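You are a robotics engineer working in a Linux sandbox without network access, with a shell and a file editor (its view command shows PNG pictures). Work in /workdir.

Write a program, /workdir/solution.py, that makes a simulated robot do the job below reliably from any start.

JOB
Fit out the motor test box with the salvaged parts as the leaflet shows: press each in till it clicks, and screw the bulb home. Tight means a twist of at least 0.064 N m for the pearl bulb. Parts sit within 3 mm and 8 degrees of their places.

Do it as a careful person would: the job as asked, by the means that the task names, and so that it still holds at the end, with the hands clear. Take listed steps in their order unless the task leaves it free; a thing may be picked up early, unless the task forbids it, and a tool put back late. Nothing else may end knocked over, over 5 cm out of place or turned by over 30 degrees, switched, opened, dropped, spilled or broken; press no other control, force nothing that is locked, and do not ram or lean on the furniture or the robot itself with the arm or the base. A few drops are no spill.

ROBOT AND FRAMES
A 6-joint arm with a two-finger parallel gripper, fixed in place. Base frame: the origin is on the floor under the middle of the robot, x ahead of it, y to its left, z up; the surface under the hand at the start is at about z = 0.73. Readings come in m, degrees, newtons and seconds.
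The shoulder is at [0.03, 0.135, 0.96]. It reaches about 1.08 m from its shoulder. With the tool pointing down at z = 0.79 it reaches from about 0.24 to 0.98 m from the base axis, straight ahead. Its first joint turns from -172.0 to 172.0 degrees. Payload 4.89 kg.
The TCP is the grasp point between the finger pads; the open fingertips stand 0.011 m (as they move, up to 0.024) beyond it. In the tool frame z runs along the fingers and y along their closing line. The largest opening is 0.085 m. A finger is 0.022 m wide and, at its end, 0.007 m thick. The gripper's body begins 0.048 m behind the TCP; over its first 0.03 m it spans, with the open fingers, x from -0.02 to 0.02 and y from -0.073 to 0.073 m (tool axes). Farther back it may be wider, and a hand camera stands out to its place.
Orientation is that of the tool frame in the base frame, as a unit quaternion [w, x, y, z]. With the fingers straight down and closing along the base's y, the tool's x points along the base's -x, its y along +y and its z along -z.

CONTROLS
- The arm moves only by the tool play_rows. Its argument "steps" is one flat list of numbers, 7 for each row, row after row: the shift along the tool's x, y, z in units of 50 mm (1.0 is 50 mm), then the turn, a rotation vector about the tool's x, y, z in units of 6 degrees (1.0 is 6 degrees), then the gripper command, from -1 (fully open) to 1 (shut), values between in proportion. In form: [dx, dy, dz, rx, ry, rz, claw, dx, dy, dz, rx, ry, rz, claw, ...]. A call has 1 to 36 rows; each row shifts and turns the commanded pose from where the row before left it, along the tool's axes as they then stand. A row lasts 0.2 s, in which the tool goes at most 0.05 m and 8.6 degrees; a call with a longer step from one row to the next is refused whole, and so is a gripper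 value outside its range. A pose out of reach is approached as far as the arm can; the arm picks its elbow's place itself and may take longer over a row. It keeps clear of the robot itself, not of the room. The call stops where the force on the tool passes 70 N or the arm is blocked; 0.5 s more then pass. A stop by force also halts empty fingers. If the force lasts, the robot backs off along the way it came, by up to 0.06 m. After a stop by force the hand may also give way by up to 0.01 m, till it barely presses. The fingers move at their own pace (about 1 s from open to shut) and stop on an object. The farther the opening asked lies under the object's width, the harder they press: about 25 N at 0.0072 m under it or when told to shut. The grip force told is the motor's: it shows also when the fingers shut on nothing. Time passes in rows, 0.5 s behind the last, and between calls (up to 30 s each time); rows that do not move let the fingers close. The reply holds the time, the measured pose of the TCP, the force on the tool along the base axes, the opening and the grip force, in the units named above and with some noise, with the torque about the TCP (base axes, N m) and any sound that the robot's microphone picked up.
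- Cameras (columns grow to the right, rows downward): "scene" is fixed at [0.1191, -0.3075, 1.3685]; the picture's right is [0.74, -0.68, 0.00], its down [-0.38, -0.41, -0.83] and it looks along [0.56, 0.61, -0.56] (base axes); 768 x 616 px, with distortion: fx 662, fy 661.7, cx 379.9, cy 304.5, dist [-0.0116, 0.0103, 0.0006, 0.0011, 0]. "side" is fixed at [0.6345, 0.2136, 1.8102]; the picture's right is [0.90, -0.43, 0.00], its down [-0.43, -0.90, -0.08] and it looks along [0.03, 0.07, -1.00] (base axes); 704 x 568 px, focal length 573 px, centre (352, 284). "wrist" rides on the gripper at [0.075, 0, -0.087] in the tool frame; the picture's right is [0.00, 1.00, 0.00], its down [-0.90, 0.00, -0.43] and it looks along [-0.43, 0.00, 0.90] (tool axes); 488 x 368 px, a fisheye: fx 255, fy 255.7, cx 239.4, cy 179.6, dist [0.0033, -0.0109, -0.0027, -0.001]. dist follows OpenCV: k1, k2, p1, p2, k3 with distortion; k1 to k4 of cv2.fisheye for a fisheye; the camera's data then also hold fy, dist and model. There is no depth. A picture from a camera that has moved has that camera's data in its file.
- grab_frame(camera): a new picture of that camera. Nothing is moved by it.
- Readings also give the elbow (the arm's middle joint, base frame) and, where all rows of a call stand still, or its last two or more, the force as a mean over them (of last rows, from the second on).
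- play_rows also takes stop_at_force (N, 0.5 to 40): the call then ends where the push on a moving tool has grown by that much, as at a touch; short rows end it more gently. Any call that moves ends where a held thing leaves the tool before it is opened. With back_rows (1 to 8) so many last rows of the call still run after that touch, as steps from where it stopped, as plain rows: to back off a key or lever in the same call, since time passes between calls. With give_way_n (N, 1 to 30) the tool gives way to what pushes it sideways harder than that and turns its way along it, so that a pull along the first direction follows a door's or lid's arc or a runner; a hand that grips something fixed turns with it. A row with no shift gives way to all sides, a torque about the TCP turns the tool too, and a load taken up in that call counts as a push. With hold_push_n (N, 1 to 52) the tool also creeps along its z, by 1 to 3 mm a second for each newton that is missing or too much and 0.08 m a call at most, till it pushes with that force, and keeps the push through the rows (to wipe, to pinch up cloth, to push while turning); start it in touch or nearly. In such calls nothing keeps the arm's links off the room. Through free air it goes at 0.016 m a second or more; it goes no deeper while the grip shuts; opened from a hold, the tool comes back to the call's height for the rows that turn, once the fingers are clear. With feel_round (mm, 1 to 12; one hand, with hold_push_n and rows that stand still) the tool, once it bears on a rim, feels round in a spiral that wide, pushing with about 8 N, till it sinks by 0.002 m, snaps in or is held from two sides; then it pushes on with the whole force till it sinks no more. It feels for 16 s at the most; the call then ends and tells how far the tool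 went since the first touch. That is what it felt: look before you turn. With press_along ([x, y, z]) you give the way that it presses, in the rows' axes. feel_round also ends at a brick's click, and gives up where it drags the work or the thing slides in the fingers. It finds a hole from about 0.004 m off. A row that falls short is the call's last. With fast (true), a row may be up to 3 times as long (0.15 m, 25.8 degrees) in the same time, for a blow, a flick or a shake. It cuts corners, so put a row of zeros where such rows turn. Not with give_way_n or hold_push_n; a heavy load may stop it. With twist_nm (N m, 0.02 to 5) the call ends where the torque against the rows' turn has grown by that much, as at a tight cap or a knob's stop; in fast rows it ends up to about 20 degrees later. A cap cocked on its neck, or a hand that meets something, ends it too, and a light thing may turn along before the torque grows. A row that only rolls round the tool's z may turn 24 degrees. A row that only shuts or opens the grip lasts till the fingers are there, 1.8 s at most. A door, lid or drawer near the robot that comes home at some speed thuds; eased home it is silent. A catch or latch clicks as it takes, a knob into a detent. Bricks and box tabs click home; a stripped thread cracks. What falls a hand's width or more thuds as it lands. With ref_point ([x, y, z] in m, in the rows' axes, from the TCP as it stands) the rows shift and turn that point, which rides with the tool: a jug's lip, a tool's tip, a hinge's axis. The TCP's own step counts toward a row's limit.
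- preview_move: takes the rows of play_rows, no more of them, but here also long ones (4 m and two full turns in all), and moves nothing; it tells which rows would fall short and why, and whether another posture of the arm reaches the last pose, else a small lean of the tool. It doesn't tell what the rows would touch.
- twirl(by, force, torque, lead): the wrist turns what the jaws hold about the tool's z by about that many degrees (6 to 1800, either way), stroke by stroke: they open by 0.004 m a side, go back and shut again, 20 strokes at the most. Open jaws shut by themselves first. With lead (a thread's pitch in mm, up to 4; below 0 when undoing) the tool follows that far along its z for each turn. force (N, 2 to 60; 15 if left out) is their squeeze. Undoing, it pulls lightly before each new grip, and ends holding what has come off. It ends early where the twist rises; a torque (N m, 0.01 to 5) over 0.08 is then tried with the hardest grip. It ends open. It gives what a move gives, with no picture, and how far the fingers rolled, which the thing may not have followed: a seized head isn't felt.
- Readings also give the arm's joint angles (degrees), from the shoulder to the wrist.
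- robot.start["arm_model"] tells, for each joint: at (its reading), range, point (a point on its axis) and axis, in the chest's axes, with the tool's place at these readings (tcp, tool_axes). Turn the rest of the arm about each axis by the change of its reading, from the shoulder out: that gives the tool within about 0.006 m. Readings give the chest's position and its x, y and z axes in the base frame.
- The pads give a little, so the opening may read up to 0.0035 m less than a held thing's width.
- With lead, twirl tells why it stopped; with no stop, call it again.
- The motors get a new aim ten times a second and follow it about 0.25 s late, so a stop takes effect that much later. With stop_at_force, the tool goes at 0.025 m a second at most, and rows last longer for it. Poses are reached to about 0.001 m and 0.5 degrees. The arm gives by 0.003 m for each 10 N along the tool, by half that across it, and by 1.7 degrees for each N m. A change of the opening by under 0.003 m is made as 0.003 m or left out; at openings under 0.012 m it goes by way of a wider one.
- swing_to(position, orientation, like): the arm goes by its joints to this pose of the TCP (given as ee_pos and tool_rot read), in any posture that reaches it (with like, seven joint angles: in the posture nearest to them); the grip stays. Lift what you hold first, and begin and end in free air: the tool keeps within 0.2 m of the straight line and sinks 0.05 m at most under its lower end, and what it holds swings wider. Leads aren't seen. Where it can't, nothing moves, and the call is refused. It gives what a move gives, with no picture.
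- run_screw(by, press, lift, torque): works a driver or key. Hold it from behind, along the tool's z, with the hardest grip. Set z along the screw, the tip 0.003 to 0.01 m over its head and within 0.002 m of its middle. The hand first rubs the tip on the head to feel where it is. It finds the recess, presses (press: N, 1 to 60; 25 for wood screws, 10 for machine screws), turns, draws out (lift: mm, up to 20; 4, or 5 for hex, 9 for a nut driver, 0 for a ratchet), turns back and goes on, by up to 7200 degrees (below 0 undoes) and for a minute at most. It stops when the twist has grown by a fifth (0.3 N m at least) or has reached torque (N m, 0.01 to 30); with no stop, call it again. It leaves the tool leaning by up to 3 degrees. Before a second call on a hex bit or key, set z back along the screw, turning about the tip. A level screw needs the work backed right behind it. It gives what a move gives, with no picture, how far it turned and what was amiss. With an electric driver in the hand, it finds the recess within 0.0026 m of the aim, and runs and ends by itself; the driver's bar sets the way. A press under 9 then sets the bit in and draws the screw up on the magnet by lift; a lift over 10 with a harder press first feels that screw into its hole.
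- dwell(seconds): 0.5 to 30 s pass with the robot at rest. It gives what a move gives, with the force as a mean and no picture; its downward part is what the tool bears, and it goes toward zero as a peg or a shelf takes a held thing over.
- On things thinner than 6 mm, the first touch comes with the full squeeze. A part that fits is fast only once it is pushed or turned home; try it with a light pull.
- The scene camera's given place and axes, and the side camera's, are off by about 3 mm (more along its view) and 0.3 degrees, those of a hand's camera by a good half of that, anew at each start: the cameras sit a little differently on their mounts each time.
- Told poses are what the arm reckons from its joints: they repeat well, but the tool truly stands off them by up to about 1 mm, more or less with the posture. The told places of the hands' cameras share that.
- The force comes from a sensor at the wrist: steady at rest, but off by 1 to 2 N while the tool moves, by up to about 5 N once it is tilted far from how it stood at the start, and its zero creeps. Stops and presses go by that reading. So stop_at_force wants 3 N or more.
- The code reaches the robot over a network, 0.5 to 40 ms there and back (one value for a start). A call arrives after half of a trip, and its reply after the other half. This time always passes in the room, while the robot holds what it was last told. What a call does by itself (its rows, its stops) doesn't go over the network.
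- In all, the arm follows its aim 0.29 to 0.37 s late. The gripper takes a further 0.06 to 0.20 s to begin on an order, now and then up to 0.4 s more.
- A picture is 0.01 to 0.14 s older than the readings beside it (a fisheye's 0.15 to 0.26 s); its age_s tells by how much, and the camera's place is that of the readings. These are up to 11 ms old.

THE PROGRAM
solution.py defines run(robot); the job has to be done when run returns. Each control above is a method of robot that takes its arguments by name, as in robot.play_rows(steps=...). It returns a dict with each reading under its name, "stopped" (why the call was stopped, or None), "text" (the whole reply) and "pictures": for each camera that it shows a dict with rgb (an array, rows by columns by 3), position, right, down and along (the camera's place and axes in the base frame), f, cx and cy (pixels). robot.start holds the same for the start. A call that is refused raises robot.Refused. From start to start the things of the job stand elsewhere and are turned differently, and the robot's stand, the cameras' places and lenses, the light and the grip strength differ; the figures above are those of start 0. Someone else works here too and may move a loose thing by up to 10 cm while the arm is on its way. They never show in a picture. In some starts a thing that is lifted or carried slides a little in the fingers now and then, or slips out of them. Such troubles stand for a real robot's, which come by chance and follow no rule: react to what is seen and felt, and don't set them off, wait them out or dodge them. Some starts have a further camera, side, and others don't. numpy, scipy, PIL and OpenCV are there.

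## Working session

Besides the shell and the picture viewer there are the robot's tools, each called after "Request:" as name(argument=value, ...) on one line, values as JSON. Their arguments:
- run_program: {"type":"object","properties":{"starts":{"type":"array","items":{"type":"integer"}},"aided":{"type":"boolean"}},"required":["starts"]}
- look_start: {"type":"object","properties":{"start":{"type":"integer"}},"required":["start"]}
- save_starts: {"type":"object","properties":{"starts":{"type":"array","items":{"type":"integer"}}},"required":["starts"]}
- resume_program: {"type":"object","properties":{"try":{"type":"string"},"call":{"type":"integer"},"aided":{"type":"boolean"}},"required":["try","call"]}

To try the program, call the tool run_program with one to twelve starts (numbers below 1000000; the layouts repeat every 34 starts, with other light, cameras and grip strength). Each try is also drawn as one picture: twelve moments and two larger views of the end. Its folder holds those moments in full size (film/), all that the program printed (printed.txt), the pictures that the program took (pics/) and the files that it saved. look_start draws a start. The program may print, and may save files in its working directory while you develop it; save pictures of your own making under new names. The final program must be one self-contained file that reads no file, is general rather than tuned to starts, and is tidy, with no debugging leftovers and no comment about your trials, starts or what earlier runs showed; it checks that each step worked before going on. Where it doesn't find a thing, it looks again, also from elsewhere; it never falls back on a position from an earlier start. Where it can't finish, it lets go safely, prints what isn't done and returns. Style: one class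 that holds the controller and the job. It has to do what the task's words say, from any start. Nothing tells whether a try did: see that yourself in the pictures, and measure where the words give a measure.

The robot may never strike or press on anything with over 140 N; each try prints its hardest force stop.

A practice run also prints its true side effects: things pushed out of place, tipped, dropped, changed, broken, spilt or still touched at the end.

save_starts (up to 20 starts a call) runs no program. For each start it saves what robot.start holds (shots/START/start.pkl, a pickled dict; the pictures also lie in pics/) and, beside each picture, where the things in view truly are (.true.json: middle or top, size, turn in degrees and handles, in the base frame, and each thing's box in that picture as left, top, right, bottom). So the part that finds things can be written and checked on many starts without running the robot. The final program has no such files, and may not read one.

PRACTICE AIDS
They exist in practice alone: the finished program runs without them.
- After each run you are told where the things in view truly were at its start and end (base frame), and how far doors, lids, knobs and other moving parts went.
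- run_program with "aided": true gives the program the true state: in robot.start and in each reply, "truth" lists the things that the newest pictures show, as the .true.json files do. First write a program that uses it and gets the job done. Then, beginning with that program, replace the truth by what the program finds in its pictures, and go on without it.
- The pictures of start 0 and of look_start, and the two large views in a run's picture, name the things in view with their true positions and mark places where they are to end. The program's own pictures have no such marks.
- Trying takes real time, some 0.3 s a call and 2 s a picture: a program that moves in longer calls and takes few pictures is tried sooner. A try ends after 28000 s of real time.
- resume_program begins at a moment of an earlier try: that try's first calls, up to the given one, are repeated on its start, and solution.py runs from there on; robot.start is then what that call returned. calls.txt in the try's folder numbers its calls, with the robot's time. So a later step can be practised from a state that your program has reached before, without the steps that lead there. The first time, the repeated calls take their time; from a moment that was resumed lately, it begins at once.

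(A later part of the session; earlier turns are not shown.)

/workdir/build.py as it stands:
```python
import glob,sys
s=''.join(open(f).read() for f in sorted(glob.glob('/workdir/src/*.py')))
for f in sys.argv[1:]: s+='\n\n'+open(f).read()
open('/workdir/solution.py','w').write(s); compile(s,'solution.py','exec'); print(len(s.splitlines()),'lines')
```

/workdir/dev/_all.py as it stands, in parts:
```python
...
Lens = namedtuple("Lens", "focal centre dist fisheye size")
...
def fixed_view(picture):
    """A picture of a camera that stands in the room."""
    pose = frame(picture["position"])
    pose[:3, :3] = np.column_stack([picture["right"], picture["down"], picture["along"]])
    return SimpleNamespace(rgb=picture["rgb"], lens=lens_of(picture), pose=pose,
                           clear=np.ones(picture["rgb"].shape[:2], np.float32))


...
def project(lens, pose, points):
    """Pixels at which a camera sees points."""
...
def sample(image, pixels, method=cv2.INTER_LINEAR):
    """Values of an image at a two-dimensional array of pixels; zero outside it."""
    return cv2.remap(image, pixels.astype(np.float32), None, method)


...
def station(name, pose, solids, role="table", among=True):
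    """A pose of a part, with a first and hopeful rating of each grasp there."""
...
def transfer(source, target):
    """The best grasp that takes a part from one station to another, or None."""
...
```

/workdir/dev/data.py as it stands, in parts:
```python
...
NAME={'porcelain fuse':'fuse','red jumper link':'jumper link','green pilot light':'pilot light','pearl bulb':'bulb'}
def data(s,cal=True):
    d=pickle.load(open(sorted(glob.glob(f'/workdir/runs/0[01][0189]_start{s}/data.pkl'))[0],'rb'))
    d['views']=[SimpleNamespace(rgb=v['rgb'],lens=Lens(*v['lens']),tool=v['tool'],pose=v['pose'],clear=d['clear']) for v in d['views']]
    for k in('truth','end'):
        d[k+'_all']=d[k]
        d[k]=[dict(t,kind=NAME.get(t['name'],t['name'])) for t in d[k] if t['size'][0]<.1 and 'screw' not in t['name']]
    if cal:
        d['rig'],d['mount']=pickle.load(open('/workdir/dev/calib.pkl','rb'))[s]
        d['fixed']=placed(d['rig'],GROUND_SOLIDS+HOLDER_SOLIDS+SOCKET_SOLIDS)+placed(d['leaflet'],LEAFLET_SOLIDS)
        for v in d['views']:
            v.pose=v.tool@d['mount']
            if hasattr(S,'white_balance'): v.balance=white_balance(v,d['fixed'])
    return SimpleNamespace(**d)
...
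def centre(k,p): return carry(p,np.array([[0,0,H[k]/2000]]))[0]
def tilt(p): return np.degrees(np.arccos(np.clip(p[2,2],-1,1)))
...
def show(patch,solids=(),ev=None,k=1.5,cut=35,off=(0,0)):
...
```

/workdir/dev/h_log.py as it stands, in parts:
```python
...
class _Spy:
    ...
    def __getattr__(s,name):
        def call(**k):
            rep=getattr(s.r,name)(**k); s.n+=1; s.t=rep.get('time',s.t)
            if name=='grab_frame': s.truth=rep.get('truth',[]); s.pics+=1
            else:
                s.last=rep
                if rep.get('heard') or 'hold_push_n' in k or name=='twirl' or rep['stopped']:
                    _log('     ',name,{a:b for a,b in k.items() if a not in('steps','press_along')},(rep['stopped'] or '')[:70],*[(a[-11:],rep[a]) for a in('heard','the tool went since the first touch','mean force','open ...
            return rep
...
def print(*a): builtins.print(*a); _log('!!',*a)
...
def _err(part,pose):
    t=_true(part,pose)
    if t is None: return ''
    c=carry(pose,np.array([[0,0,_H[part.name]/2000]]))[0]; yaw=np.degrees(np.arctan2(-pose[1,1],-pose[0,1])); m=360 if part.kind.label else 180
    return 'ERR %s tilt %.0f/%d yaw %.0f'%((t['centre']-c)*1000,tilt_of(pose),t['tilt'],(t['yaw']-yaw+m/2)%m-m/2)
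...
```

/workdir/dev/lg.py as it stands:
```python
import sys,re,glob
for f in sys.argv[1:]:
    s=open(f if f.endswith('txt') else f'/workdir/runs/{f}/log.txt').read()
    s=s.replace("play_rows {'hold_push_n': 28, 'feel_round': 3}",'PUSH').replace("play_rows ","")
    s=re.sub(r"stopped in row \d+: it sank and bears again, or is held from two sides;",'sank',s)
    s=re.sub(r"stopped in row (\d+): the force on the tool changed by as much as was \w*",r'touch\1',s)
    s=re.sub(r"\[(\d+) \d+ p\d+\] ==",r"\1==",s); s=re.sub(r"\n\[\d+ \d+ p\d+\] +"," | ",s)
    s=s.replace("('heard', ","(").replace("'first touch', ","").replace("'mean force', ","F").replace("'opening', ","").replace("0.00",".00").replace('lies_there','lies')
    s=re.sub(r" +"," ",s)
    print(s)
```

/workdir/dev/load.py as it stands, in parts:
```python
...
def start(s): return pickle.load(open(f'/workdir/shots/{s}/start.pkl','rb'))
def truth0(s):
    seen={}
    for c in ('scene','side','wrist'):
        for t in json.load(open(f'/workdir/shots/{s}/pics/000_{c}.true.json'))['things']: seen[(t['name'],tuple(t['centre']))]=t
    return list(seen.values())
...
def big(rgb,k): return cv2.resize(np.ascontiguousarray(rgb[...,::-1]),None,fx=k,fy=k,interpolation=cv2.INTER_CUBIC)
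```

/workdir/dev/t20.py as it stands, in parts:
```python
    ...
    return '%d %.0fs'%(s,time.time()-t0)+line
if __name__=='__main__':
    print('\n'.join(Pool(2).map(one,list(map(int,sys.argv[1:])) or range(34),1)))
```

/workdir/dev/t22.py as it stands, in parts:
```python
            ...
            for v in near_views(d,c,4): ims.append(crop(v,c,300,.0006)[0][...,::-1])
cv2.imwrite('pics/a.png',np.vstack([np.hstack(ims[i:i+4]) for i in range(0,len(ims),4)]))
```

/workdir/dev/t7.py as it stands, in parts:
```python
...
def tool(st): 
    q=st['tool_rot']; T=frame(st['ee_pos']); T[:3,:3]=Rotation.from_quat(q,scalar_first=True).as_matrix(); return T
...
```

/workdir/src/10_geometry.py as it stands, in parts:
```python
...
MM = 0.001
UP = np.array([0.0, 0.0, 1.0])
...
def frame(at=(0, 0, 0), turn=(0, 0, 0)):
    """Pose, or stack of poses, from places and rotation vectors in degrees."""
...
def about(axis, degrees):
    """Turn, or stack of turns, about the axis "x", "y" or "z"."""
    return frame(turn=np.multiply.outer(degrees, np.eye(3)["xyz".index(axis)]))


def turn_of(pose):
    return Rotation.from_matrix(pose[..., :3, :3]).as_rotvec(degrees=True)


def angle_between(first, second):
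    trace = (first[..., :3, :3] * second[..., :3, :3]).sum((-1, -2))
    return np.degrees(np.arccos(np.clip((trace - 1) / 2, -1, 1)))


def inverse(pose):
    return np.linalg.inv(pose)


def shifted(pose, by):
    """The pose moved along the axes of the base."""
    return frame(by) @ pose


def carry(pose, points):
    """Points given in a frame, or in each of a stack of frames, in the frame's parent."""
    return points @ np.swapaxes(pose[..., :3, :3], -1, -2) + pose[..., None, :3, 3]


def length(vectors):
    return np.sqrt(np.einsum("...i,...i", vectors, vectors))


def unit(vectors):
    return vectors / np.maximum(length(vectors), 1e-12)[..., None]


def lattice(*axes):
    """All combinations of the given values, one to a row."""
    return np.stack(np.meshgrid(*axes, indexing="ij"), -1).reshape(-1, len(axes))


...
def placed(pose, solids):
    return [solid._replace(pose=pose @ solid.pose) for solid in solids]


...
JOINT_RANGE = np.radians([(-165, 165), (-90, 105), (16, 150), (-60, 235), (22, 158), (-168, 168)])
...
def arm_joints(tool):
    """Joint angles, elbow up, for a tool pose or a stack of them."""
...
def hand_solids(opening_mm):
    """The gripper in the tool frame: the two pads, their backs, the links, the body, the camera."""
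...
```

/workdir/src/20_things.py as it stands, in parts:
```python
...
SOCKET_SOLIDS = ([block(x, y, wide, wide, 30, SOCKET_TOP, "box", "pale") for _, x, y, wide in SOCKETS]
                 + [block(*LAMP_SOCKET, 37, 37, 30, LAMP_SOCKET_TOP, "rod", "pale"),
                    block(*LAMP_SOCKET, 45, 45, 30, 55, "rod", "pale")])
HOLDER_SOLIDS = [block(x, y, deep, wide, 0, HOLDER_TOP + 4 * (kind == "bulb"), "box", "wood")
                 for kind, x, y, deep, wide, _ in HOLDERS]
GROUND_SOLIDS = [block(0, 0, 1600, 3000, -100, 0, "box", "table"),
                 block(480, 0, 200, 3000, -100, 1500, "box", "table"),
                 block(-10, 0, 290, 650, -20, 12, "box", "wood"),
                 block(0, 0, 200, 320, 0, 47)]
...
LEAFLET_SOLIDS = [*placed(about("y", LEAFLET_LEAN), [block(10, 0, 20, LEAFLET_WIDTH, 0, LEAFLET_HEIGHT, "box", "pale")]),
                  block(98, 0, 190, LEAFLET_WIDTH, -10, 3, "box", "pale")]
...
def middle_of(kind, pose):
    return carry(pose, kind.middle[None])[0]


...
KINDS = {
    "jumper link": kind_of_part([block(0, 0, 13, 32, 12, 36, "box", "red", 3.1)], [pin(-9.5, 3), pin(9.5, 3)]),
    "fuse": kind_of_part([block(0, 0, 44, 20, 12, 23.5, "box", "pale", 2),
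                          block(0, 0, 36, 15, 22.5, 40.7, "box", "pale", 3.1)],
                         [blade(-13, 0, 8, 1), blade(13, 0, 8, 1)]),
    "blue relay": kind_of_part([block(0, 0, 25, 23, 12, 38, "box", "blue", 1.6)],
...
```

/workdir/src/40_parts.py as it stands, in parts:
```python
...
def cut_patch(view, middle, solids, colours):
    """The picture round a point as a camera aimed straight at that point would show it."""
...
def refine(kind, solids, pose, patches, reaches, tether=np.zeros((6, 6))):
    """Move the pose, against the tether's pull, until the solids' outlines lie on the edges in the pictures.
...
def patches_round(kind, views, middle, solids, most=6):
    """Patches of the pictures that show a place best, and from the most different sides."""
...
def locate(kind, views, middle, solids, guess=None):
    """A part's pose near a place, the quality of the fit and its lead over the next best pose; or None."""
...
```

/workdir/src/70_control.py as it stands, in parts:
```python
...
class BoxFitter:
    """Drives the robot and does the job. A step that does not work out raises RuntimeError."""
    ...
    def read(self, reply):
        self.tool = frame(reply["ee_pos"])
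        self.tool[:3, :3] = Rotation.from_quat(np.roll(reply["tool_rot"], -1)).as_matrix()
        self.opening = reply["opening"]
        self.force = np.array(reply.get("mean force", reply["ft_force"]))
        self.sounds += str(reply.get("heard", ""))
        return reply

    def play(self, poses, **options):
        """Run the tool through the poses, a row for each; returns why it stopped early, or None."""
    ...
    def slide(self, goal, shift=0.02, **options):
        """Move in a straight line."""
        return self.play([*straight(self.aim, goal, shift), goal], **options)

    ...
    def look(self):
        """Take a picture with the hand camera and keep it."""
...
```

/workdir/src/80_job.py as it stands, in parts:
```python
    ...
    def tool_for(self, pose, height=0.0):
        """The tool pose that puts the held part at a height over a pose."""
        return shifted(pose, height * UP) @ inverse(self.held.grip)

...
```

```bash
cd /workdir && python3 - <<'EOF'
import glob,re,numpy as np
for f in sorted(glob.glob('runs/01[23]_start*/log.txt')):
    L=open(f).read().split('\n'); out=[]; n=0
    for l in L:
        if '==' in l: k=l.split('== ')[1][:3]
        m=re.search(r'in hand ERR \[(.*?)\] tilt (\d+)/(\d+) yaw (-?\d+)',l)
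        if m:
            e=np.array(m[1].split(),float); n+=1
            if np.linalg.norm(e)>2 or abs(int(m[2])-int(m[3]))>3: out.append('%s%s %s t%s/%s'%(l.split()[0][1:],k,np.round(e).astype(int),m[2],m[3]))
    print(f[9:-8],n,len(out),'; '.join(out[:9]))
EOF
```

```text
start18 13 0 
start3 13 1 164fus [-1  0  3] t0/1
start6 12 0 
start34 14 3 118fus [ 0 -1 -1] t98/105; 137fus [ 0 -1  0] t0/4; 305yel [ 0 -1 -4] t0/2
start35 17 3 101fus [-2 -1 -1] t98/98; 120fus [ 0  1 -2] t0/4; 219blu [-2  0 -1] t0/0
start41 15 5 123fus [0 3 0] t0/4; 707blu [ 0 -1 -4] t90/90; 726blu [-3  0  0] t0/2; 779bla [ 0  0 -7] t0/2; 887bul [ 1  0 -2] t0/0
start43 128 24 318fus [-1  2  1] t1/2; 378fus [0 0 3] t1/2; 384fus [ 0 -3 -1] t98/99; 413fus [-1 -1 -2] t98/93; 545fus [ 1  1 -2] t0/0; 549fus [1 8 2] t0/25; 1147bla [-1  0 -3] t0/1; 1151bla [ 0 -1 -2] t0/0; 1157bla [ 0  0 -3] t0/0
start45 17 1 180fus [0 0 3] t0/1
start47 15 3 104jum [ 4  1 -1] t0/6; 108jum [5 1 2] t1/18; 249blu [ 0  0 -2] t0/0
start55 17 2 206bla [ 0 -1 -4] t0/1; 235pil [ 0 -1  2] t0/1
start58 13 1 42jum [ 0  0 -2] t90/91
start59 14 0 
start60 19 3 281yel [-1  0  1] t0/8; 285yel [0 0 1] t0/5; 291yel [-1  0  1] t0/9
start62 14 5 64jum [ 1  0 -4] t0/0; 335fus [ 0  0 -2] t0/2; 356fus [ 0 -1 -5] t0/3; 395fus [-1 -1  2] t0/2; 482pil [ 0 -1  1] t0/5
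start67 16 0 
```

```bash
cd /workdir
cat >> dev/h_log.py <<'EOF'
def restore(robot,path):
    global _R
    cv2.setNumThreads(1); _R=_Spy(robot); d=pickle.load(open(path,'rb')); _R.n=d['n']
    _R.start=robot.dwell(seconds=.5); _R.n+=1; f=BoxFitter(_R)
    for k in('rig','leaflet','mount','aim','claw'): setattr(f,k,d[k])
    f.board=d.get('board',d['rig'])
    f.parts=[SimpleNamespace(kind=KINDS[p['name']],**p) for p in d['parts']]
    f.held=f.parts[d['held'].index(True)] if any(d['held']) else None
    return f,f.parts[d['part']]
EOF
sed -i 's/            rep=getattr(s.r,name)(\*\*k); s.n+=1;/            if s.t>1500: raise SystemError("time cap")\n            rep=getattr(s.r,name)(**k); s.n+=1;/' dev/h_log.py
cat > dev/h_exp.py <<'EOF'
def run(robot):
    f,p=restore(robot,'/workdir/runs/012_start6/hand_262.pkl')
    home=min((p.home@about('z',s) for s in(0,180)),key=lambda h:angle_between(h,f.tool@p.grip))
    def h(): return ((f.tool@p.grip)[2,3]-home[2,3])*1000
    for yaw in(0,4,8,-8,12):
        line=''
        for dx,dy in((0,0),(1,0),(2,0),(0,1),(0,2),(0,-1),(0,-2)):
            g=home@frame((dx*MM,dy*MM,0),(0,0,yaw))
            f.slide(f.tool_for(g,.014)); f.slide(f.tool_for(g,.008),.002,stop_at_force=5); line+=' (%d,%d):%.1f/%.0f'%(dx,dy,h(),f.force[2])
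            f.slide(f.tool_for(g,.014))
        f.look(); print(yaw,line,_err(p,f.tool@p.grip))
    for yaw,dx,dy in((15,0,0),(15,1,1),(40,.5,-1)):
        g=home@frame((dx*MM,dy*MM,0),(0,0,yaw))
        f.slide(f.tool_for(g,.014)); f.slide(f.tool_for(g,.008),.002,stop_at_force=5); z=h()*MM
        st=f.play([f.aim]*2+[f.tool_for(g@about('z',-a),z) for a in np.linspace(0,yaw+20,30)],hold_push_n=6,twist_nm=.1)
        print(yaw,st,h(),turn_of(inverse(home)@f.tool@p.grip),_R.last['ft_torque'],_R.last.get('heard')); f.look(); print(_err(p,f.tool@p.grip))
        f.slide(shifted(f.aim,.012*UP)); f.aim=f.tool
    builtins.print(' '*100)
EOF
ls runs/012_start6/hand_2*; grep -n "yellow" runs/012_start6/log.txt
```

```text
runs/012_start6/hand_218.pkl
runs/012_start6/hand_242.pkl
runs/012_start6/hand_263.pkl
runs/012_start6/hand_284.pkl
69:[247 476 p83] == yellow capacitor
```

```bash
cd /workdir && sed -i 's/hand_262/hand_263/' dev/h_exp.py && python3 build.py dev/h_log.py dev/h_exp.py
cat > dev/dump.py <<'EOF'
from data import *
def load(path):
    d=SimpleNamespace(**pickle.load(open(path,'rb')))
    d.views=[SimpleNamespace(**dict(v,lens=Lens(*v['lens']),clear=np.float32(v['clear']))) for v in d.views]
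    d.parts=[SimpleNamespace(kind=KINDS[p['name']],**p) for p in d.parts]; d.p=d.parts[d.part]
    d.fixed=placed(d.rig,GROUND_SOLIDS+HOLDER_SOLIDS+SOCKET_SOLIDS)+placed(d.leaflet,LEAFLET_SOLIDS)
    d.solids=d.fixed+[s for p in d.parts if p is not d.p and p.pose is not None for s in placed(p.pose,p.kind.bulk)]
    return d
def true_of(d,pose):
    c=centre(d.p.name,pose); T=[t for t in d.truth if NAME.get(t['name'],t['name'])==d.p.name]
    return min(T,key=lambda t:length(c-t['centre'])) if T else None
EOF
cat > dev/t23.py <<'EOF'
from dump import *
ims=[]
for f in sys.argv[1:]:
    d=load(glob.glob('/workdir/runs/*_start%s/hand_%03d.pkl'%(f.split(':')[0],int(f.split(':')[1])))[0]); k=d.p.kind; pose=d.tool@d.grip0
    patch=cut_patch(d.views[0],middle_of(k,pose),d.solids,{s.colour for s in k.bulk+k.marks})
    im=show(patch,placed(pose,k.bulk),k=1.6,cut=35); m=big(np.dstack([np.uint8(patch.clear)]*3),1.6)[56:-56,56:-56,0]; im[m==0,2]=np.minimum(im[m==0,2].astype(int)+30,255)
    cv2.putText(im,f,(2,12),0,.4,(255,255,255)); ims.append(im)
cv2.imwrite('pics/a.png',np.vstack([np.hstack(ims[i:i+5]) for i in range(0,len(ims),5)]))
EOF
python3 dev/t23.py 34:137 34:305 41:123 41:726 41:779 47:104 47:108 62:64 62:356 62:482 60:273 60:281 41:887 43:549 6:284
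```

```text
1678 lines
```

Request:
resume_program(try="012_start6", call=263, aided=true)

```text
start 6: the program ran to its end; ended at 671 s after 126 calls; force stops 0; side effects: tb can yellow is still touched; picture: runs/014_start6/film.png
truly, at the start (base frame, m): porcelain fuse middle [0.557, -0.149, 0.752], turned -3.0 degrees; porcelain fuse middle [0.496, 0.206, 0.752], turned 7.0 degrees; porcelain fuse middle [0.557, -0.265, 0.741], turned 90.0 degrees; black relay middle [0.563, 0.263, 0.762], turned -113.0 degrees; blue relay middle [0.659, -0.193, 0.754], turned -14.0 degrees; grey capacitor middle [0.719, 0.449, 0.747], turned 173.0 degrees; yellow capacitor middle [0.729, -0.131, 0.77], turned -114.0 degrees; green pilot light middle [0.553, 0.321, 0.765], turned 34.0 degrees; red jumper link middle [0.628, 0.33, 0.76], turned 14.0 degrees; red jumper link middle [0.438, -0.169, 0.736], turned 119.0 degrees; pearl bulb middle [0.7, 0.285, 0.778], turned -90.0 degrees
truly, at the end (base frame, m): porcelain fuse middle [0.615, 0.191, 0.799], turned -90.0 degrees; porcelain fuse middle [0.615, 0.135, 0.8], turned 90.0 degrees; porcelain fuse middle [0.614, 0.079, 0.8], turned 90.0 degrees; black relay middle [0.613, 0.014, 0.799], turned -90.0 degrees; blue relay middle [0.613, -0.053, 0.798], turned -90.0 degrees; grey capacitor middle [0.719, 0.449, 0.747], turned 173.0 degrees; yellow capacitor middle [0.682, 0.014, 0.829], turned 85.0 degrees; green pilot light middle [0.68, -0.053, 0.802], turned -90.0 degrees; red jumper link middle [0.552, 0.164, 0.797], turned -91.0 degrees; red jumper link middle [0.55, -0.018, 0.797], turned 90.0 degrees; pearl bulb middle [0.7, 0.285, 0.778], turned -90.0 degrees; motor test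 box middle [0.619, 0.069, 0.773], turned -90.0 degrees; fittings board middle [0.61, 0.07, 0.745], turned -90.0 degrees; leaflet middle [0.873, 0.083, 0.863], turned -90.0 degrees
0  (0,0):9.3/3 (1,0):9.9/1 (2,0):11.2/0 (0,1):9.1/4 (0,2):12.0/-0 (0,-1):10.9/0 (0,-2):12.0/0 ERR [-0.2 -0.7  0.1] tilt 0/0 yaw 1
4  (0,0):9.4/4 (1,0):9.7/0 (2,0):12.1/1 (0,1):9.4/1 (0,2):11.8/0 (0,-1):11.8/0 (0,-2):11.9/1 ERR [-0.3  0.6 -0. ] tilt 0/0 yaw 1
8  (0,0):10.3/4 (1,0):10.3/0 (2,0):11.9/0 (0,1):10.2/1 (0,2):11.7/0 (0,-1):12.0/1 (0,-2):11.7/1 ERR [ 0.1 -0.5 -0.3] tilt 0/0 yaw 1
-8  (0,0):10.0/1 (1,0):9.9/1 (2,0):11.5/0 (0,1):10.0/0 (0,2):11.9/0 (0,-1):12.0/1 (0,-2):12.1/0 ERR [-0.2  0.4  0.1] tilt 0/0 yaw 1
12  (0,0):10.9/0 (1,0):11.9/1 (2,0):12.0/1 (0,1):10.9/1 (0,2):12.0/1 (0,-1):12.0/1 (0,-2):11.8/1 ERR [ 0.1 -0.2 -0. ] tilt 0/0 yaw 1
15 None 7.891778916317316 [  0.1   0.1 -18.8] [-0.01, 0.01, 0.55] None
ERR [-0.2  0.4 -0. ] tilt 0/0 yaw 16
15 None 11.694736150795194 [  0.   -0.4 -20.6] [-0.13, 0.05, -0.01] None
ERR [-0.1 -0.3  0.2] tilt 0/1 yaw 16
40 None 11.392836939280947 [ -0.1  -0.1 -19.8] [-0.03, -0.07, 0.0] None
ERR [-0.1 -0.1  0.5] tilt 0/0 yaw 16
```

View /workdir/pics/a.png

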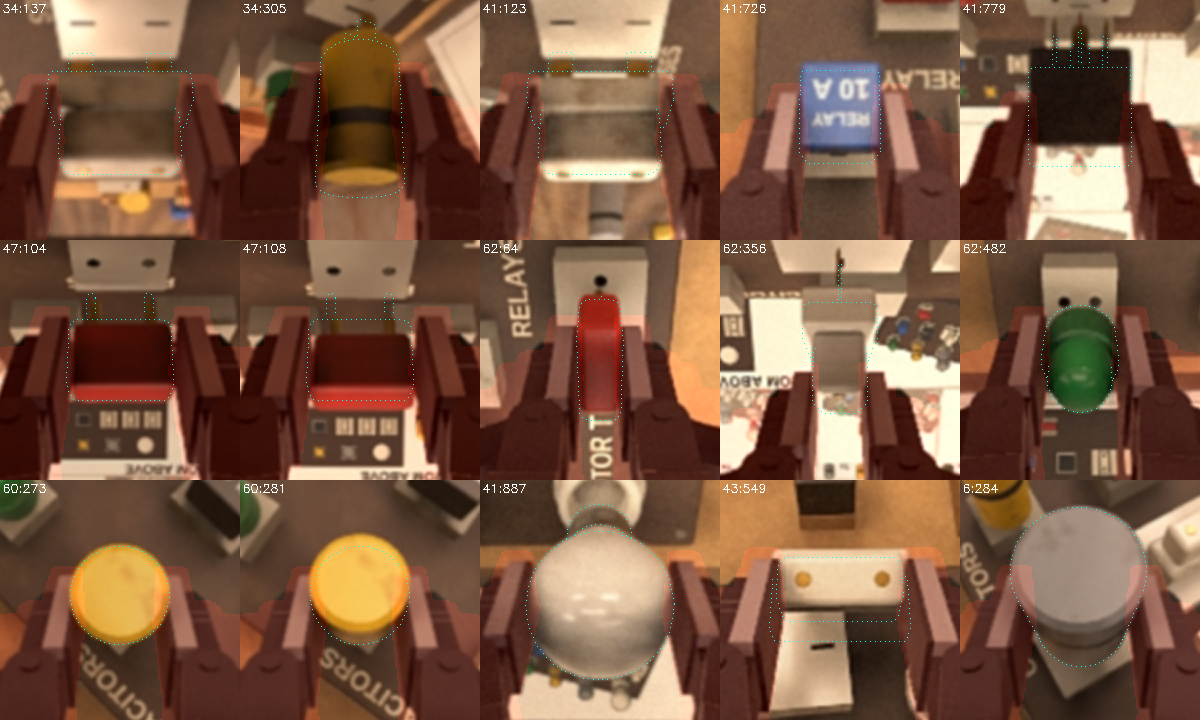

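```bash
cd /workdir
cat > dev/t24.py <<'EOF'
from dump import *
from multiprocessing import Pool
def grip_fit(kind,view,grip,opening,solids,kt=.6,kr=.1):
    pose=view.tool@grip; R=view.tool[:3,:3]; middle=middle_of(kind,pose)
    view=SimpleNamespace(**dict(vars(view),clear=np.ones_like(view.clear)))
    patch=cut_patch(view,middle,solids+placed(view.tool,hand_solids(round(opening/MM))[:12]),{s.colour for s in kind.bulk+kind.marks})
    tether=block_diag(R@np.diag([kt,30,kt])@R.T,R@np.diag([3,kr,3])@R.T)
    across=unit(np.cross(R[:,1],middle-view.pose[:3,3]))
    fits=[refine(kind,kind.bulk+kind.marks,shifted(pose,a*MM*across),[patch],(3,2,1.5,1.5,1),tether) for a in(0,-3.5,3.5,-7,7)]
    for f in fits: f.shift=length(carry(f.pose,kind.points)-carry(pose,kind.points)).mean()
    return max(fits,key=lambda f:f.found-f.shift/MM),patch
def one(f):
    d=load(f); k=d.p.kind; pose=d.tool@d.grip0; t=true_of(d,pose)
    if t is None: return None
    fit,patch=grip_fit(k,d.views[0],d.grip0,d.opening,d.solids,*map(float,sys.argv[1:3]))
    c=centre(d.p.name,pose); ray=unit(c-d.views[0].pose[:3,3]); ac=np.cross(d.tool[:3,1],ray); B=np.array([ac,ray])
    return (f[-20:-4].replace('/hand_',':').strip('star'),d.p.name[:3],*(B@(t['centre']-c)/MM),*(B@(centre(d.p.name,fit.pose)-c)/MM),t['tilt']-tilt(pose),tilt(fit.pose)-tilt(pose),fit.quality,ray@pose[:3,2])
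if __name__=='__main__':
    R=[r for r in Pool(2).map(one,sorted(glob.glob('/workdir/runs/01[23]*/hand_*.pkl'))) if r]
    A=np.array([r[2:] for r in R]); K=np.array([r[1] for r in R]); calm=(np.hypot(A[:,0],A[:,1])<1.8)&(abs(A[:,4])<3)
    for k in sorted(set(K)):
        a=A[(K==k)&calm]; print(k,len(a),'true sd',a[:,:2].std(0).round(2),'fit mean',a[:,2:4].mean(0).round(2),'sd',a[:,2:4].std(0).round(2),'tilt err %.1f'%np.sqrt(((a[:,5]-a[:,4])**2).mean()),'q',np.percentile(a[:,6],[0,10,50]).round(2))
    for r,c in zip(R,calm):
        if not c or abs(r[2]-r[4])>1.5 or abs(r[6]-r[7])>4: print('%s %s true %.1f %.1f fit %.1f %.1f tilt %.0f %.0f q%.2f ax%.1f'%r,'*'*int(c))
EOF
export OMP_NUM_THREADS=1 OPENBLAS_NUM_THREADS=1; time python3 dev/t24.py
```

```text
bla 25 true sd [0.45 0.37] fit mean [-0.05 -0.24] sd [0.32 0.3 ] tilt err 0.8 q [0.41 0.47 0.5 ]
blu 17 true sd [0.4  0.41] fit mean [-0.03  0.07] sd [0.26 0.2 ] tilt err 0.6 q [0.4  0.45 0.51]
bul 23 true sd [0.44 0.67] fit mean [-0.14 -0.03] sd [0.29 0.43] tilt err 1.5 q [0.49 0.49 0.54]
fus 74 true sd [0.53 0.69] fit mean [0.02 0.13] sd [0.62 0.29] tilt err 1.0 q [0.31 0.42 0.51]
gre 43 true sd [0.55 0.48] fit mean [0.18 0.16] sd [0.44 0.33] tilt err 0.8 q [0.38 0.42 0.51]
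jum 34 true sd [0.43 0.58] fit mean [0.14 0.2 ] sd [0.33 0.27] tilt err 0.6 q [0.41 0.46 0.54]
pil 18 true sd [0.39 0.59] fit mean [-0.04  0.11] sd [0.33 0.26] tilt err 0.7 q [0.42 0.46 0.51]
yel 46 true sd [0.68 0.57] fit mean [0.05 0.57] sd [0.59 0.4 ] tilt err 1.1 q [0.42 0.47 0.53]
_start3:164 fus true 0.8 -2.9 fit 0.3 -0.3 tilt 1 1 q0.45 ax-0.9 
34:118 fus true -0.2 1.7 fit 0.2 0.7 tilt 7 5 q0.58 ax0.6 
34:137 fus true -0.8 0.9 fit -1.0 0.3 tilt 4 3 q0.40 ax-0.5 
34:305 yel true 3.2 2.7 fit 3.5 1.3 tilt 2 1 q0.51 ax-0.4 
35:120 fus true 1.8 0.2 fit 1.2 -0.4 tilt 4 1 q0.59 ax-0.4 
35:179 fus true 1.4 1.1 fit 0.5 -0.1 tilt 0 0 q0.50 ax0.5 
41:123 fus true -1.2 2.3 fit -2.2 -0.2 tilt 4 0 q0.50 ax-0.4 
41:707 blu true 2.0 3.5 fit 1.5 0.6 tilt 0 0 q0.61 ax-0.0 
41:726 blu true 3.3 1.0 fit 3.0 0.4 tilt 2 2 q0.49 ax-1.0 
41:779 bla true 6.7 1.2 fit 5.7 0.4 tilt 2 1 q0.47 ax-0.1 
41:887 bul true 0.6 2.6 fit -0.1 -0.2 tilt -0 2 q0.53 ax-0.8 
43:1147 bla true 2.1 1.8 fit 1.4 0.3 tilt 1 0 q0.51 ax-0.8 
43:1151 bla true 1.2 1.5 fit 1.4 0.4 tilt -0 0 q0.49 ax-0.8 
43:1157 bla true 1.6 2.2 fit 1.2 0.5 tilt -0 1 q0.58 ax-0.8 
43:1176 bla true 3.1 2.9 fit 2.5 0.9 tilt 1 1 q0.49 ax-0.8 
43:1207 bla true 1.5 2.1 fit 1.5 0.5 tilt 1 1 q0.48 ax-0.8 
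43:1226 bla true 2.3 3.1 fit 1.8 0.9 tilt -0 1 q0.46 ax-0.8 
43:1230 bla true 2.1 3.3 fit 1.8 0.9 tilt -0 1 q0.47 ax-0.8 
43:1236 bla true 2.0 2.5 fit 1.9 1.0 tilt -0 2 q0.56 ax-0.8 
43:1389 yel true 1.3 2.4 fit 1.6 1.6 tilt -0 1 q0.39 ax-0.8 
43:1416 yel true -0.9 1.2 fit -0.5 0.6 tilt 4 2 q0.42 ax-0.8 
43:1420 yel true -0.8 1.1 fit -0.8 0.2 tilt 6 4 q0.45 ax-0.8 
43:1426 yel true -0.1 2.8 fit 0.5 0.5 tilt 7 3 q0.39 ax-0.8 
43:1528 yel true 0.3 2.5 fit -0.2 1.0 tilt 1 1 q0.53 ax-0.9 
43:1532 yel true 0.4 1.8 fit -0.2 1.0 tilt 0 0 q0.53 ax-0.9 
43:1536 yel true -0.3 2.0 fit -0.2 1.0 tilt 0 0 q0.51 ax-0.9 
43:1540 yel true -0.3 2.1 fit -0.2 1.0 tilt 0 -0 q0.53 ax-0.9 
43:1546 yel true -0.1 2.1 fit -0.3 1.2 tilt 0 -1 q0.54 ax-0.9 
43:1610 gre true 0.7 2.0 fit 0.7 1.3 tilt 0 0 q0.52 ax-0.9 
43:1614 gre true 1.3 1.6 fit 0.8 1.3 tilt -0 0 q0.52 ax-0.9 
43:162 fus true -0.9 1.7 fit -0.6 -0.2 tilt 2 2 q0.50 ax-0.5 
43:1666 gre true 3.3 4.6 fit 4.3 1.1 tilt 1 2 q0.40 ax-0.8 
43:318 fus true 1.9 0.1 fit 1.2 0.4 tilt 1 -0 q0.48 ax-0.9 
43:326 fus true 1.5 -0.8 fit 1.5 0.4 tilt -3 -1 q0.61 ax-0.9 
43:378 fus true 1.4 -2.5 fit 1.2 -0.2 tilt 1 2 q0.48 ax-0.9 
43:384 fus true 1.4 -2.7 fit 0.9 -0.4 tilt 1 3 q0.64 ax-0.9 
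43:413 fus true 1.9 -0.3 fit 1.5 0.5 tilt -5 -3 q0.60 ax-0.9 
43:442 fus true 1.3 -0.8 fit 1.0 0.6 tilt -3 -1 q0.58 ax-0.9 
43:490 fus true 0.9 1.7 fit 0.5 0.3 tilt 3 0 q0.43 ax-0.9 
43:545 fus true -0.1 2.4 fit -0.2 0.4 tilt -0 0 q0.61 ax-0.9 
43:549 fus true 8.3 1.2 fit 2.7 0.5 tilt 25 0 q0.47 ax-0.9 
45:180 fus true 1.7 -2.1 fit 0.6 -0.3 tilt 1 1 q0.41 ax-0.9 
47:104 jum true -0.4 3.9 fit -1.2 0.7 tilt 6 0 q0.51 ax-0.4 
47:108 jum true -3.8 3.9 fit -4.7 0.3 tilt 17 0 q0.35 ax-0.4 
47:249 blu true 1.6 1.8 fit 1.6 0.5 tilt -0 1 q0.54 ax-0.8 
47:362 bul true 0.3 0.8 fit -0.2 -0.4 tilt 3 2 q0.42 ax-0.8 
55:206 bla true 2.7 2.6 fit 3.0 1.2 tilt 1 1 q0.45 ax-0.8 
55:235 pil true 0.0 -2.0 fit -0.7 -0.4 tilt 1 1 q0.51 ax-0.8 
55:314 gre true -0.2 0.1 fit 2.1 -0.0 tilt -0 3 q0.66 ax-1.0 *
58:042 jum true 1.4 1.7 fit 1.3 0.4 tilt 1 1 q0.51 ax0.5 
59:290 yel true -0.4 0.9 fit 2.6 0.6 tilt 1 6 q0.65 ax-1.0 *
60:281 yel true 1.0 -1.0 fit 1.7 -0.4 tilt 8 3 q0.65 ax-1.0 
60:285 yel true 0.2 -1.3 fit 1.3 -0.7 tilt 5 2 q0.67 ax-1.0 
60:291 yel true -0.6 -1.2 fit 3.3 -0.1 tilt 9 0 q0.63 ax-1.0 
60:316 yel true -1.3 1.3 fit -0.5 0.6 tilt -0 0 q0.55 ax-0.3 
62:064 jum true 2.4 3.6 fit 1.6 0.1 tilt -0 0 q0.40 ax-0.8 
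62:335 fus true 2.2 0.8 fit 2.3 -0.3 tilt 2 0 q0.55 ax-0.3 
62:356 fus true 5.0 0.8 fit 4.3 0.2 tilt 3 2 q0.52 ax-0.2 
62:395 fus true -0.2 -1.8 fit -3.6 -0.0 tilt 2 2 q0.35 ax-1.0 *
62:482 pil true -0.5 -0.8 fit -0.5 0.4 tilt 5 1 q0.52 ax-0.8 
real	0m12.096s
user	0m21.067s
sys	0m0.953s
```

```bash
cd /workdir && cat > dev/t24.py <<'EOF'
from dump import *
from multiprocessing import Pool
def grip_fit(kind,view,grip,patch,kh,kv,kr):
    pose=view.tool@grip; R=view.tool[:3,:3]; middle=middle_of(kind,pose)
    cl=np.outer(R[:,1],R[:,1]); K=np.diag([kh,kh,kv])+30*cl
    tether=block_diag(K,3*(np.eye(3)-cl)+kr*cl)
    across=unit(np.cross(R[:,1],middle-view.pose[:3,3])); way=np.linalg.solve(K,across); way/=way@across
    fits=[refine(kind,kind.bulk+kind.marks,shifted(pose,a*MM*way),[patch],(3,2,1.5,1.5,1,1),tether) for a in(0,-3.5,3.5,-7,7)]
    for f in fits: f.shift=length(carry(f.pose,kind.points)-carry(pose,kind.points)).mean()
    return max(fits,key=lambda f:f.found-f.shift/MM)
P=[(.6,.6,.1),(.6,.1,.2),(.3,.05,.2),(.15,.03,.2),(.07,.02,.2),(.15,.03,1)]
def one(f):
    d=load(f); k=d.p.kind; pose=d.tool@d.grip0; t=true_of(d,pose)
    if t is None or tilt(pose)>10 or ('start43' in f and int(f.split('_')[-1][:-4])>170): return None
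    v=SimpleNamespace(**dict(vars(d.views[0]),clear=np.ones_like(d.views[0].clear)))
    patch=cut_patch(v,middle_of(k,pose),d.solids+placed(v.tool,hand_solids(round(d.opening/MM))[:12]),{s.colour for s in k.bulk+k.marks})
    h=unit(np.cross(d.tool[:3,1],UP)); fits=[grip_fit(k,v,d.grip0,patch,*p) for p in P]
    return f[-20:-4].replace('/hand_',':').strip('star')+d.p.name[:3],[h@(t['centre']-centre(d.p.name,p))/MM for p in [pose]+[x.pose for x in fits]],[0]+[x.shift/MM for x in fits]
if __name__=='__main__':
    R=[r for r in Pool(2).map(one,sorted(glob.glob('/workdir/runs/0*/hand_*.pkl'))) if r]
    E=np.array([r[1] for r in R]); Sh=np.array([r[2] for r in R]); print(len(E))
    for db in(0,1.5,2,2.5):
        e=np.where(Sh>db,E,E[:,:1]); print(db,np.sqrt((e**2).mean(0)).round(2),(abs(e)>1.5).sum(0),(abs(e)>2.5).sum(0))
    for r in R:
        if abs(r[1][0])>1.5 or abs(r[1][4])>2: print(r[0],np.round(r[1],1),np.round(r[2][4],1))
EOF
export OMP_NUM_THREADS=1 OPENBLAS_NUM_THREADS=1; time python3 dev/t24.py
```

```text
174
0 [0.86 0.88 0.87 0.91 0.91 1.03 0.86] [ 8 12 10 19 21 24 18] [4 6 3 3 2 7 1]
1.5 [0.86 0.92 0.91 0.94 0.91 1.03 0.85] [ 8 13 13 17 19 23 15] [4 6 3 4 2 7 1]
2 [0.86 0.91 0.88 0.93 0.91 1.02 0.85] [ 8 13 11 16 17 22 13] [4 6 3 4 3 7 2]
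2.5 [0.86 0.87 0.87 0.88 0.89 0.98 0.85] [ 8 10 10 11 15 19 12] [4 6 4 5 4 8 3]
41:123fus [2.6 1.8 2.3 2.3 2.2 2.2 2.2] 2.2
41:726blu [-3.4 -0.7 -0.5 -0.6 -0.3 -0.2 -0.3] 3.2
43:162fus [1.9 1.8 1.9 1.9 2.  2.2 1.9] 0.8
45:282yel [-0.2 -1.2 -1.5 -1.8 -2.1 -2.3 -2.1] 2.7
45:286yel [-0.5 -1.5 -1.7 -2.1 -2.4 -2.5 -2.3] 2.7
45:329gre [-1.5 -0.8 -0.6 -0.7 -0.8 -0.8 -0.8] 1.3
47:104jum [3.7 2.7 2.8 2.4 1.8 2.5 1.8] 1.9
47:108jum [ 5.2  2.7  4.6  4.1  1.1 -0.6  1.1] 4.8
55:274yel [0.4 2.7 0.5 2.6 2.5 2.6 0.8] 2.5
58:061jum [ 1.6  0.9  1.1  0.  -0.9 -1.7 -1. ] 2.5
59:230bla [-0.6 -0.9 -0.8 -1.8 -2.6 -3.2 -1.5] 2.5
60:291yel [0.6 4.  3.9 3.8 3.4 3.6 3.8] 2.9
60:316yel [1.6 0.9 0.9 0.6 0.3 0.1 0.4] 1.3
62:395fus [ 0.7 -2.8 -2.3 -2.4 -2.5 -2.6  1.4] 4.4
real	0m29.381s
user	0m49.731s
sys	0m0.426s
```

```bash
cd /workdir && grep -c "views None" runs/01[23]*/log.txt | tr '\n' ' '; ls runs/013_start41/meas* runs/013_start62/meas* runs/012_start6/meas* | sed 's/runs.01._start//;s/.pkl//;s/.meas_/:/' | tr '\n' ' '; cat > dev/t25.py <<'EOF'
from dump import *
rows=[]
for f in sys.argv[1:]:
    d=load(sorted(glob.glob('/workdir/runs/*_start%s/meas_%03d.pkl'%(f.split(':')[0],int(f.split(':')[1]))))[-1]); k=d.p.kind; pose=d.p.pose
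    fit=locate(k,d.views,middle_of(k,pose),d.solids,pose); t=true_of(d,pose)
    print(f,len(d.views),'guess',centre(d.p.name,pose),'fit',fit and (centre(d.p.name,fit.pose),round(tilt(fit.pose)),round(fit.quality,2),round(fit.lead)),t and (t['centre'],t['tilt']))
    ims=[show(p,placed(fit.pose,k.bulk),k=1.1,cut=20) for p in patches_round(k,d.views,middle_of(k,pose),d.solids)]
    rows.append(np.hstack(ims+[ims[0]*0]*(6-len(ims))))
cv2.imwrite('pics/a.png',np.vstack(rows))
EOF
python3 dev/t25.py $(ls runs/013_start41/meas* | head -2 | sed 's/runs.01._start//;s/.pkl//;s/.meas_/:/') $(ls runs/013_start62/meas* | head -3 | sed 's/runs.01._start//;s/.pkl//;s/.meas_/:/') $(ls runs/012_start6/meas* | head -1 | sed 's/runs.01._start//;s/.pkl//;s/.meas_/:/')
```

```text
runs/012_start18/log.txt:0 runs/012_start3/log.txt:0 runs/012_start6/log.txt:1 runs/013_start34/log.txt:1 runs/013_start35/log.txt:0 runs/013_start41/log.txt:20 runs/013_start43/log.txt:21 runs/013_start45/log.txt:1 runs/013_start47/log.txt:1 runs/013_start55/log.txt:0 runs/013_start58/log.txt:1 runs/013_start59/log.txt:1 runs/013_start60/log.txt:1 runs/013_start62/log.txt:3 runs/013_start67/log.txt:1 6:120 6:188 6:232 41:143 41:169 41:195 41:221 41:247 41:273 41:304 41:328 41:354 41:378 41:404 41:432 41:464 41:490 41:516 41:544 41:572 41:600 41:626 41:652 41:835 41:858 62:092 62:116 62:288 62:469 41:143 6 guess [0.615  0.2801 0.8001] fit (array([0.6144, 0.279 , 0.801 ]), 6, np.float64(0.22), 100) ([0.616, 0.282, 0.801], 98)
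41:169 4 guess [0.5491 0.2856 0.7919] fit (array([0.5512, 0.2973, 0.7859]), 29, np.float64(0.19), 100) ([0.616, 0.282, 0.801], 98)
62:092 3 guess [ 0.6098 -0.0448  0.765 ] fit (array([ 0.6081, -0.0353,  0.7643]), 22, np.float64(0.17), 100) ([0.521, -0.22, 0.75], 180)
62:116 3 guess [0.5512 0.1886 0.7874] fit (array([0.5528, 0.1911, 0.7868]), 30, np.float64(0.14), 100) ([0.629, 0.203, 0.801], 98)
62:288 3 guess [0.5494 0.1849 0.7905] fit (array([0.5505, 0.1822, 0.7912]), 46, np.float64(0.15), 100) ([0.63, 0.207, 0.8], 96)
6:120 6 guess [ 0.5563 -0.1498  0.7534] fit (array([ 0.5563, -0.1497,  0.7528]), 98, np.float64(0.57), 100) ([0.557, -0.149, 0.752], 98)
```

View /workdir/pics/a.png

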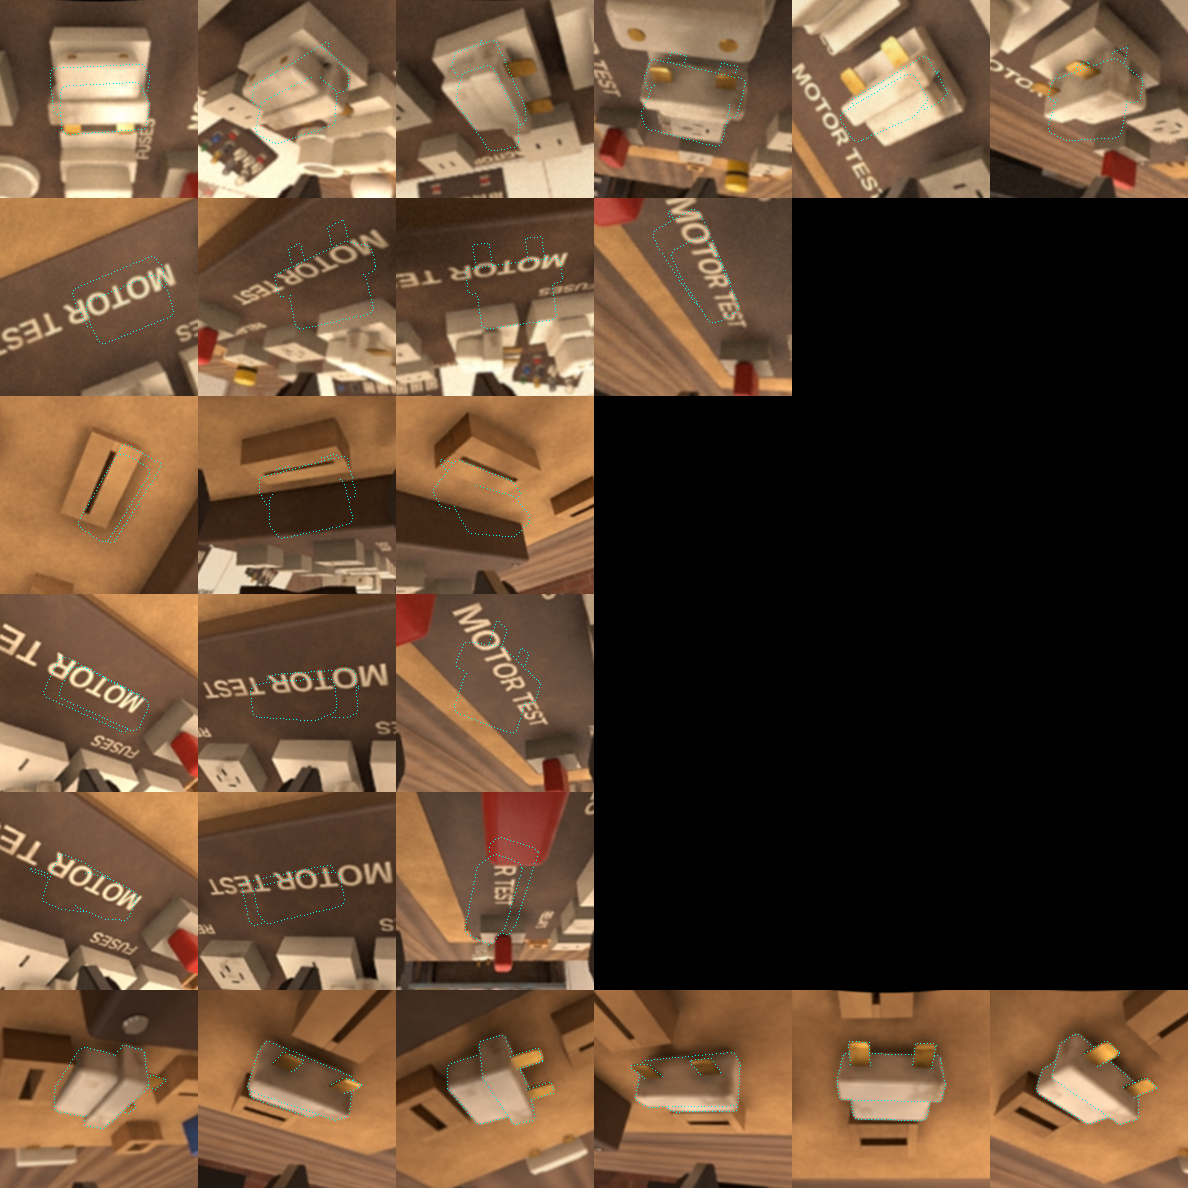

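```bash
cd /workdir && cat > dev/t26.py <<'EOF'
from dump import *
for f in sorted(glob.glob('/workdir/runs/01[23]*/meas_*.pkl')):
    if 'start41' in f or 'start62' in f: continue
    d=load(f); k=d.p.kind; pose=d.p.pose; t=true_of(d,pose); out=''
    off=length(centre(d.p.name,pose)-t['centre'])*1000 if t else 999
    if off>25: continue
    for n in range(3,len(d.views)+1):
        fit=locate(k,d.views[:n],middle_of(k,pose),d.solids,pose); out+=' q%.2f/l%d/t%d'%(fit.quality,fit.lead,tilt(fit.pose)) if fit else ' None'
    print(f[19:-4],d.p.name[:3],'off %.0f'%off,'t%d/%d'%(tilt(pose),t['tilt']),out)
R0=pickle.load(open('dev/fit2.pkl','rb')); d=data(9); rs=[r for r in R0 if r['s']==9]; r=[r for r in rs if r['kind']=='jumper link' and r['pose'][1,3]>.6][0]
for lim in(16,12,8):
    S.JOINT_RANGE[2,0]=np.radians(lim)
    for skip in(None,'bulb','grey capacitor'):
        sol=d.fixed+[x for o in rs if o is not r and o['kind']!=skip for x in placed(o['pose'],KINDS[o['kind']].bulk)]
        s=station('jumper link',r['pose'],sol); m=transfer(s,s); print(lim,skip,m and (round(m.worth,2),m.width,round(180-tilt(r['pose']@m.grasp)),np.degrees(arm_joints(r['pose']@m.grasp))[2].round()))
EOF
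export OMP_NUM_THREADS=1 OPENBLAS_NUM_THREADS=1; python3 dev/t26.py
```

```text
tart18/meas_203 yel off 0 t0/0  q0.66/l2/t0 q0.62/l16/t0
tart18/meas_226 gre off 1 t0/0  q0.64/l0/t0 q0.64/l7/t0
tart6/meas_120 fus off 2 t97/98  q0.24/l100/t108 q0.59/l100/t98 q0.59/l100/t98 q0.57/l100/t98
tart6/meas_232 pil off 1 t0/0  q0.67/l3/t0 q0.67/l11/t0
tart34/meas_296 yel off 1 t34/35  q0.56/l0/t35 q0.56/l5/t35 q0.55/l8/t35
tart34/meas_319 gre off 2 t0/0  q0.57/l0/t0 q0.59/l5/t0
tart35/meas_256 pil off 1 t0/0  q0.61/l1/t0 q0.63/l1/t0 q0.63/l19/t0
tart35/meas_309 gre off 1 t0/0  q0.67/l1/t0 q0.64/l6/t0
tart43/meas_1597 gre off 1 t0/0  q0.61/l0/t0 q0.62/l9/t0
tart43/meas_1638 gre off 1 t0/0  q0.62/l3/t0 q0.63/l25/t0
tart43/meas_1678 gre off 6 t0/0  q0.62/l0/t0 q0.63/l15/t0
tart43/meas_1717 gre off 0 t0/0  q0.64/l3/t0 q0.64/l22/t0
tart43/meas_1756 gre off 1 t0/0  q0.64/l2/t0 q0.65/l16/t0
tart43/meas_189 fus off 19 t0/8  q0.19/l100/t75 q0.19/l99/t114 q0.20/l100/t118 q0.19/l100/t116
tart43/meas_566 fus off 2 t0/98  q0.28/l100/t141 q0.54/l100/t98 q0.55/l100/t98 q0.55/l100/t98
tart47/meas_308 yel off 1 t0/0  q0.65/l1/t0 q0.64/l3/t0 q0.62/l5/t0
tart47/meas_333 gre off 1 t0/0  q0.60/l1/t0 q0.61/l2/t0 q0.62/l14/t0
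tart58/meas_283 gre off 0 t0/0  q0.55/l0/t0 q0.57/l11/t0
tart59/meas_197 bla off 18 t88/54  q0.34/l5/t43
tart60/meas_245 yel off 1 t30/31  q0.55/l1/t30 q0.55/l3/t30 q0.53/l4/t30 q0.53/l3/t30
tart60/meas_330 gre off 1 t0/0  q0.60/l3/t0 q0.59/l19/t0
tart67/meas_281 yel off 1 t39/39  q0.64/l2/t39 q0.63/l5/t38 q0.62/l4/t38 q0.63/l3/t38
16 None None
16 bulb None
16 grey capacitor None
12 None None
12 bulb None
12 grey capacitor None
8 None None
8 bulb None
8 grey capacitor None
```

```bash
cd /workdir && cat > dev/t27.py <<'EOF'
from data import *
cal=pickle.load(open('/workdir/dev/calib.pkl','rb'))
names={}
for s in range(34):
    d=data(s,False)
    for t in truth0(s)+d.truth_all+d.end_all:
        if NAME.get(t['name'],t['name']) not in KINDS: names.setdefault(t['name'],set()).add((s,*np.int32(carry(inverse(cal[s][0]),np.array([t['centre']]))[0]*100).tolist()))
for k,v in names.items(): print(k,len(v),sorted(v)[:6] if k not in('motor test box','fittings board','leaflet') else '')
ims=[]
for s in range(0,34):
    st=start(s); v=fixed_view(st['pictures']['scene']); 
    g=lattice(np.linspace(.45,-.55,100),np.linspace(1.15,-1.15,230),[0]).reshape(100,230,3)
    im=sample(v.rgb,project(v.lens,v.pose,carry(cal[s][0],g)))[...,::-1].copy(); cv2.putText(im,str(s),(2,95),0,.4,(255,255,255)); ims.append(im)
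ims.append(ims[0]*0)
cv2.imwrite('pics/a.png',np.vstack([np.hstack(ims[i:i+5]) for i in range(0,35,5)]))
EOF
python3 dev/t27.py
```

```text
motor test box 34 
fittings board 32 
leaflet 25 
cross screwdriver 4 [(0, -10, 71, 1), (7, -10, 70, 1), (21, -10, 71, 1), (25, -10, 71, 1)]
```

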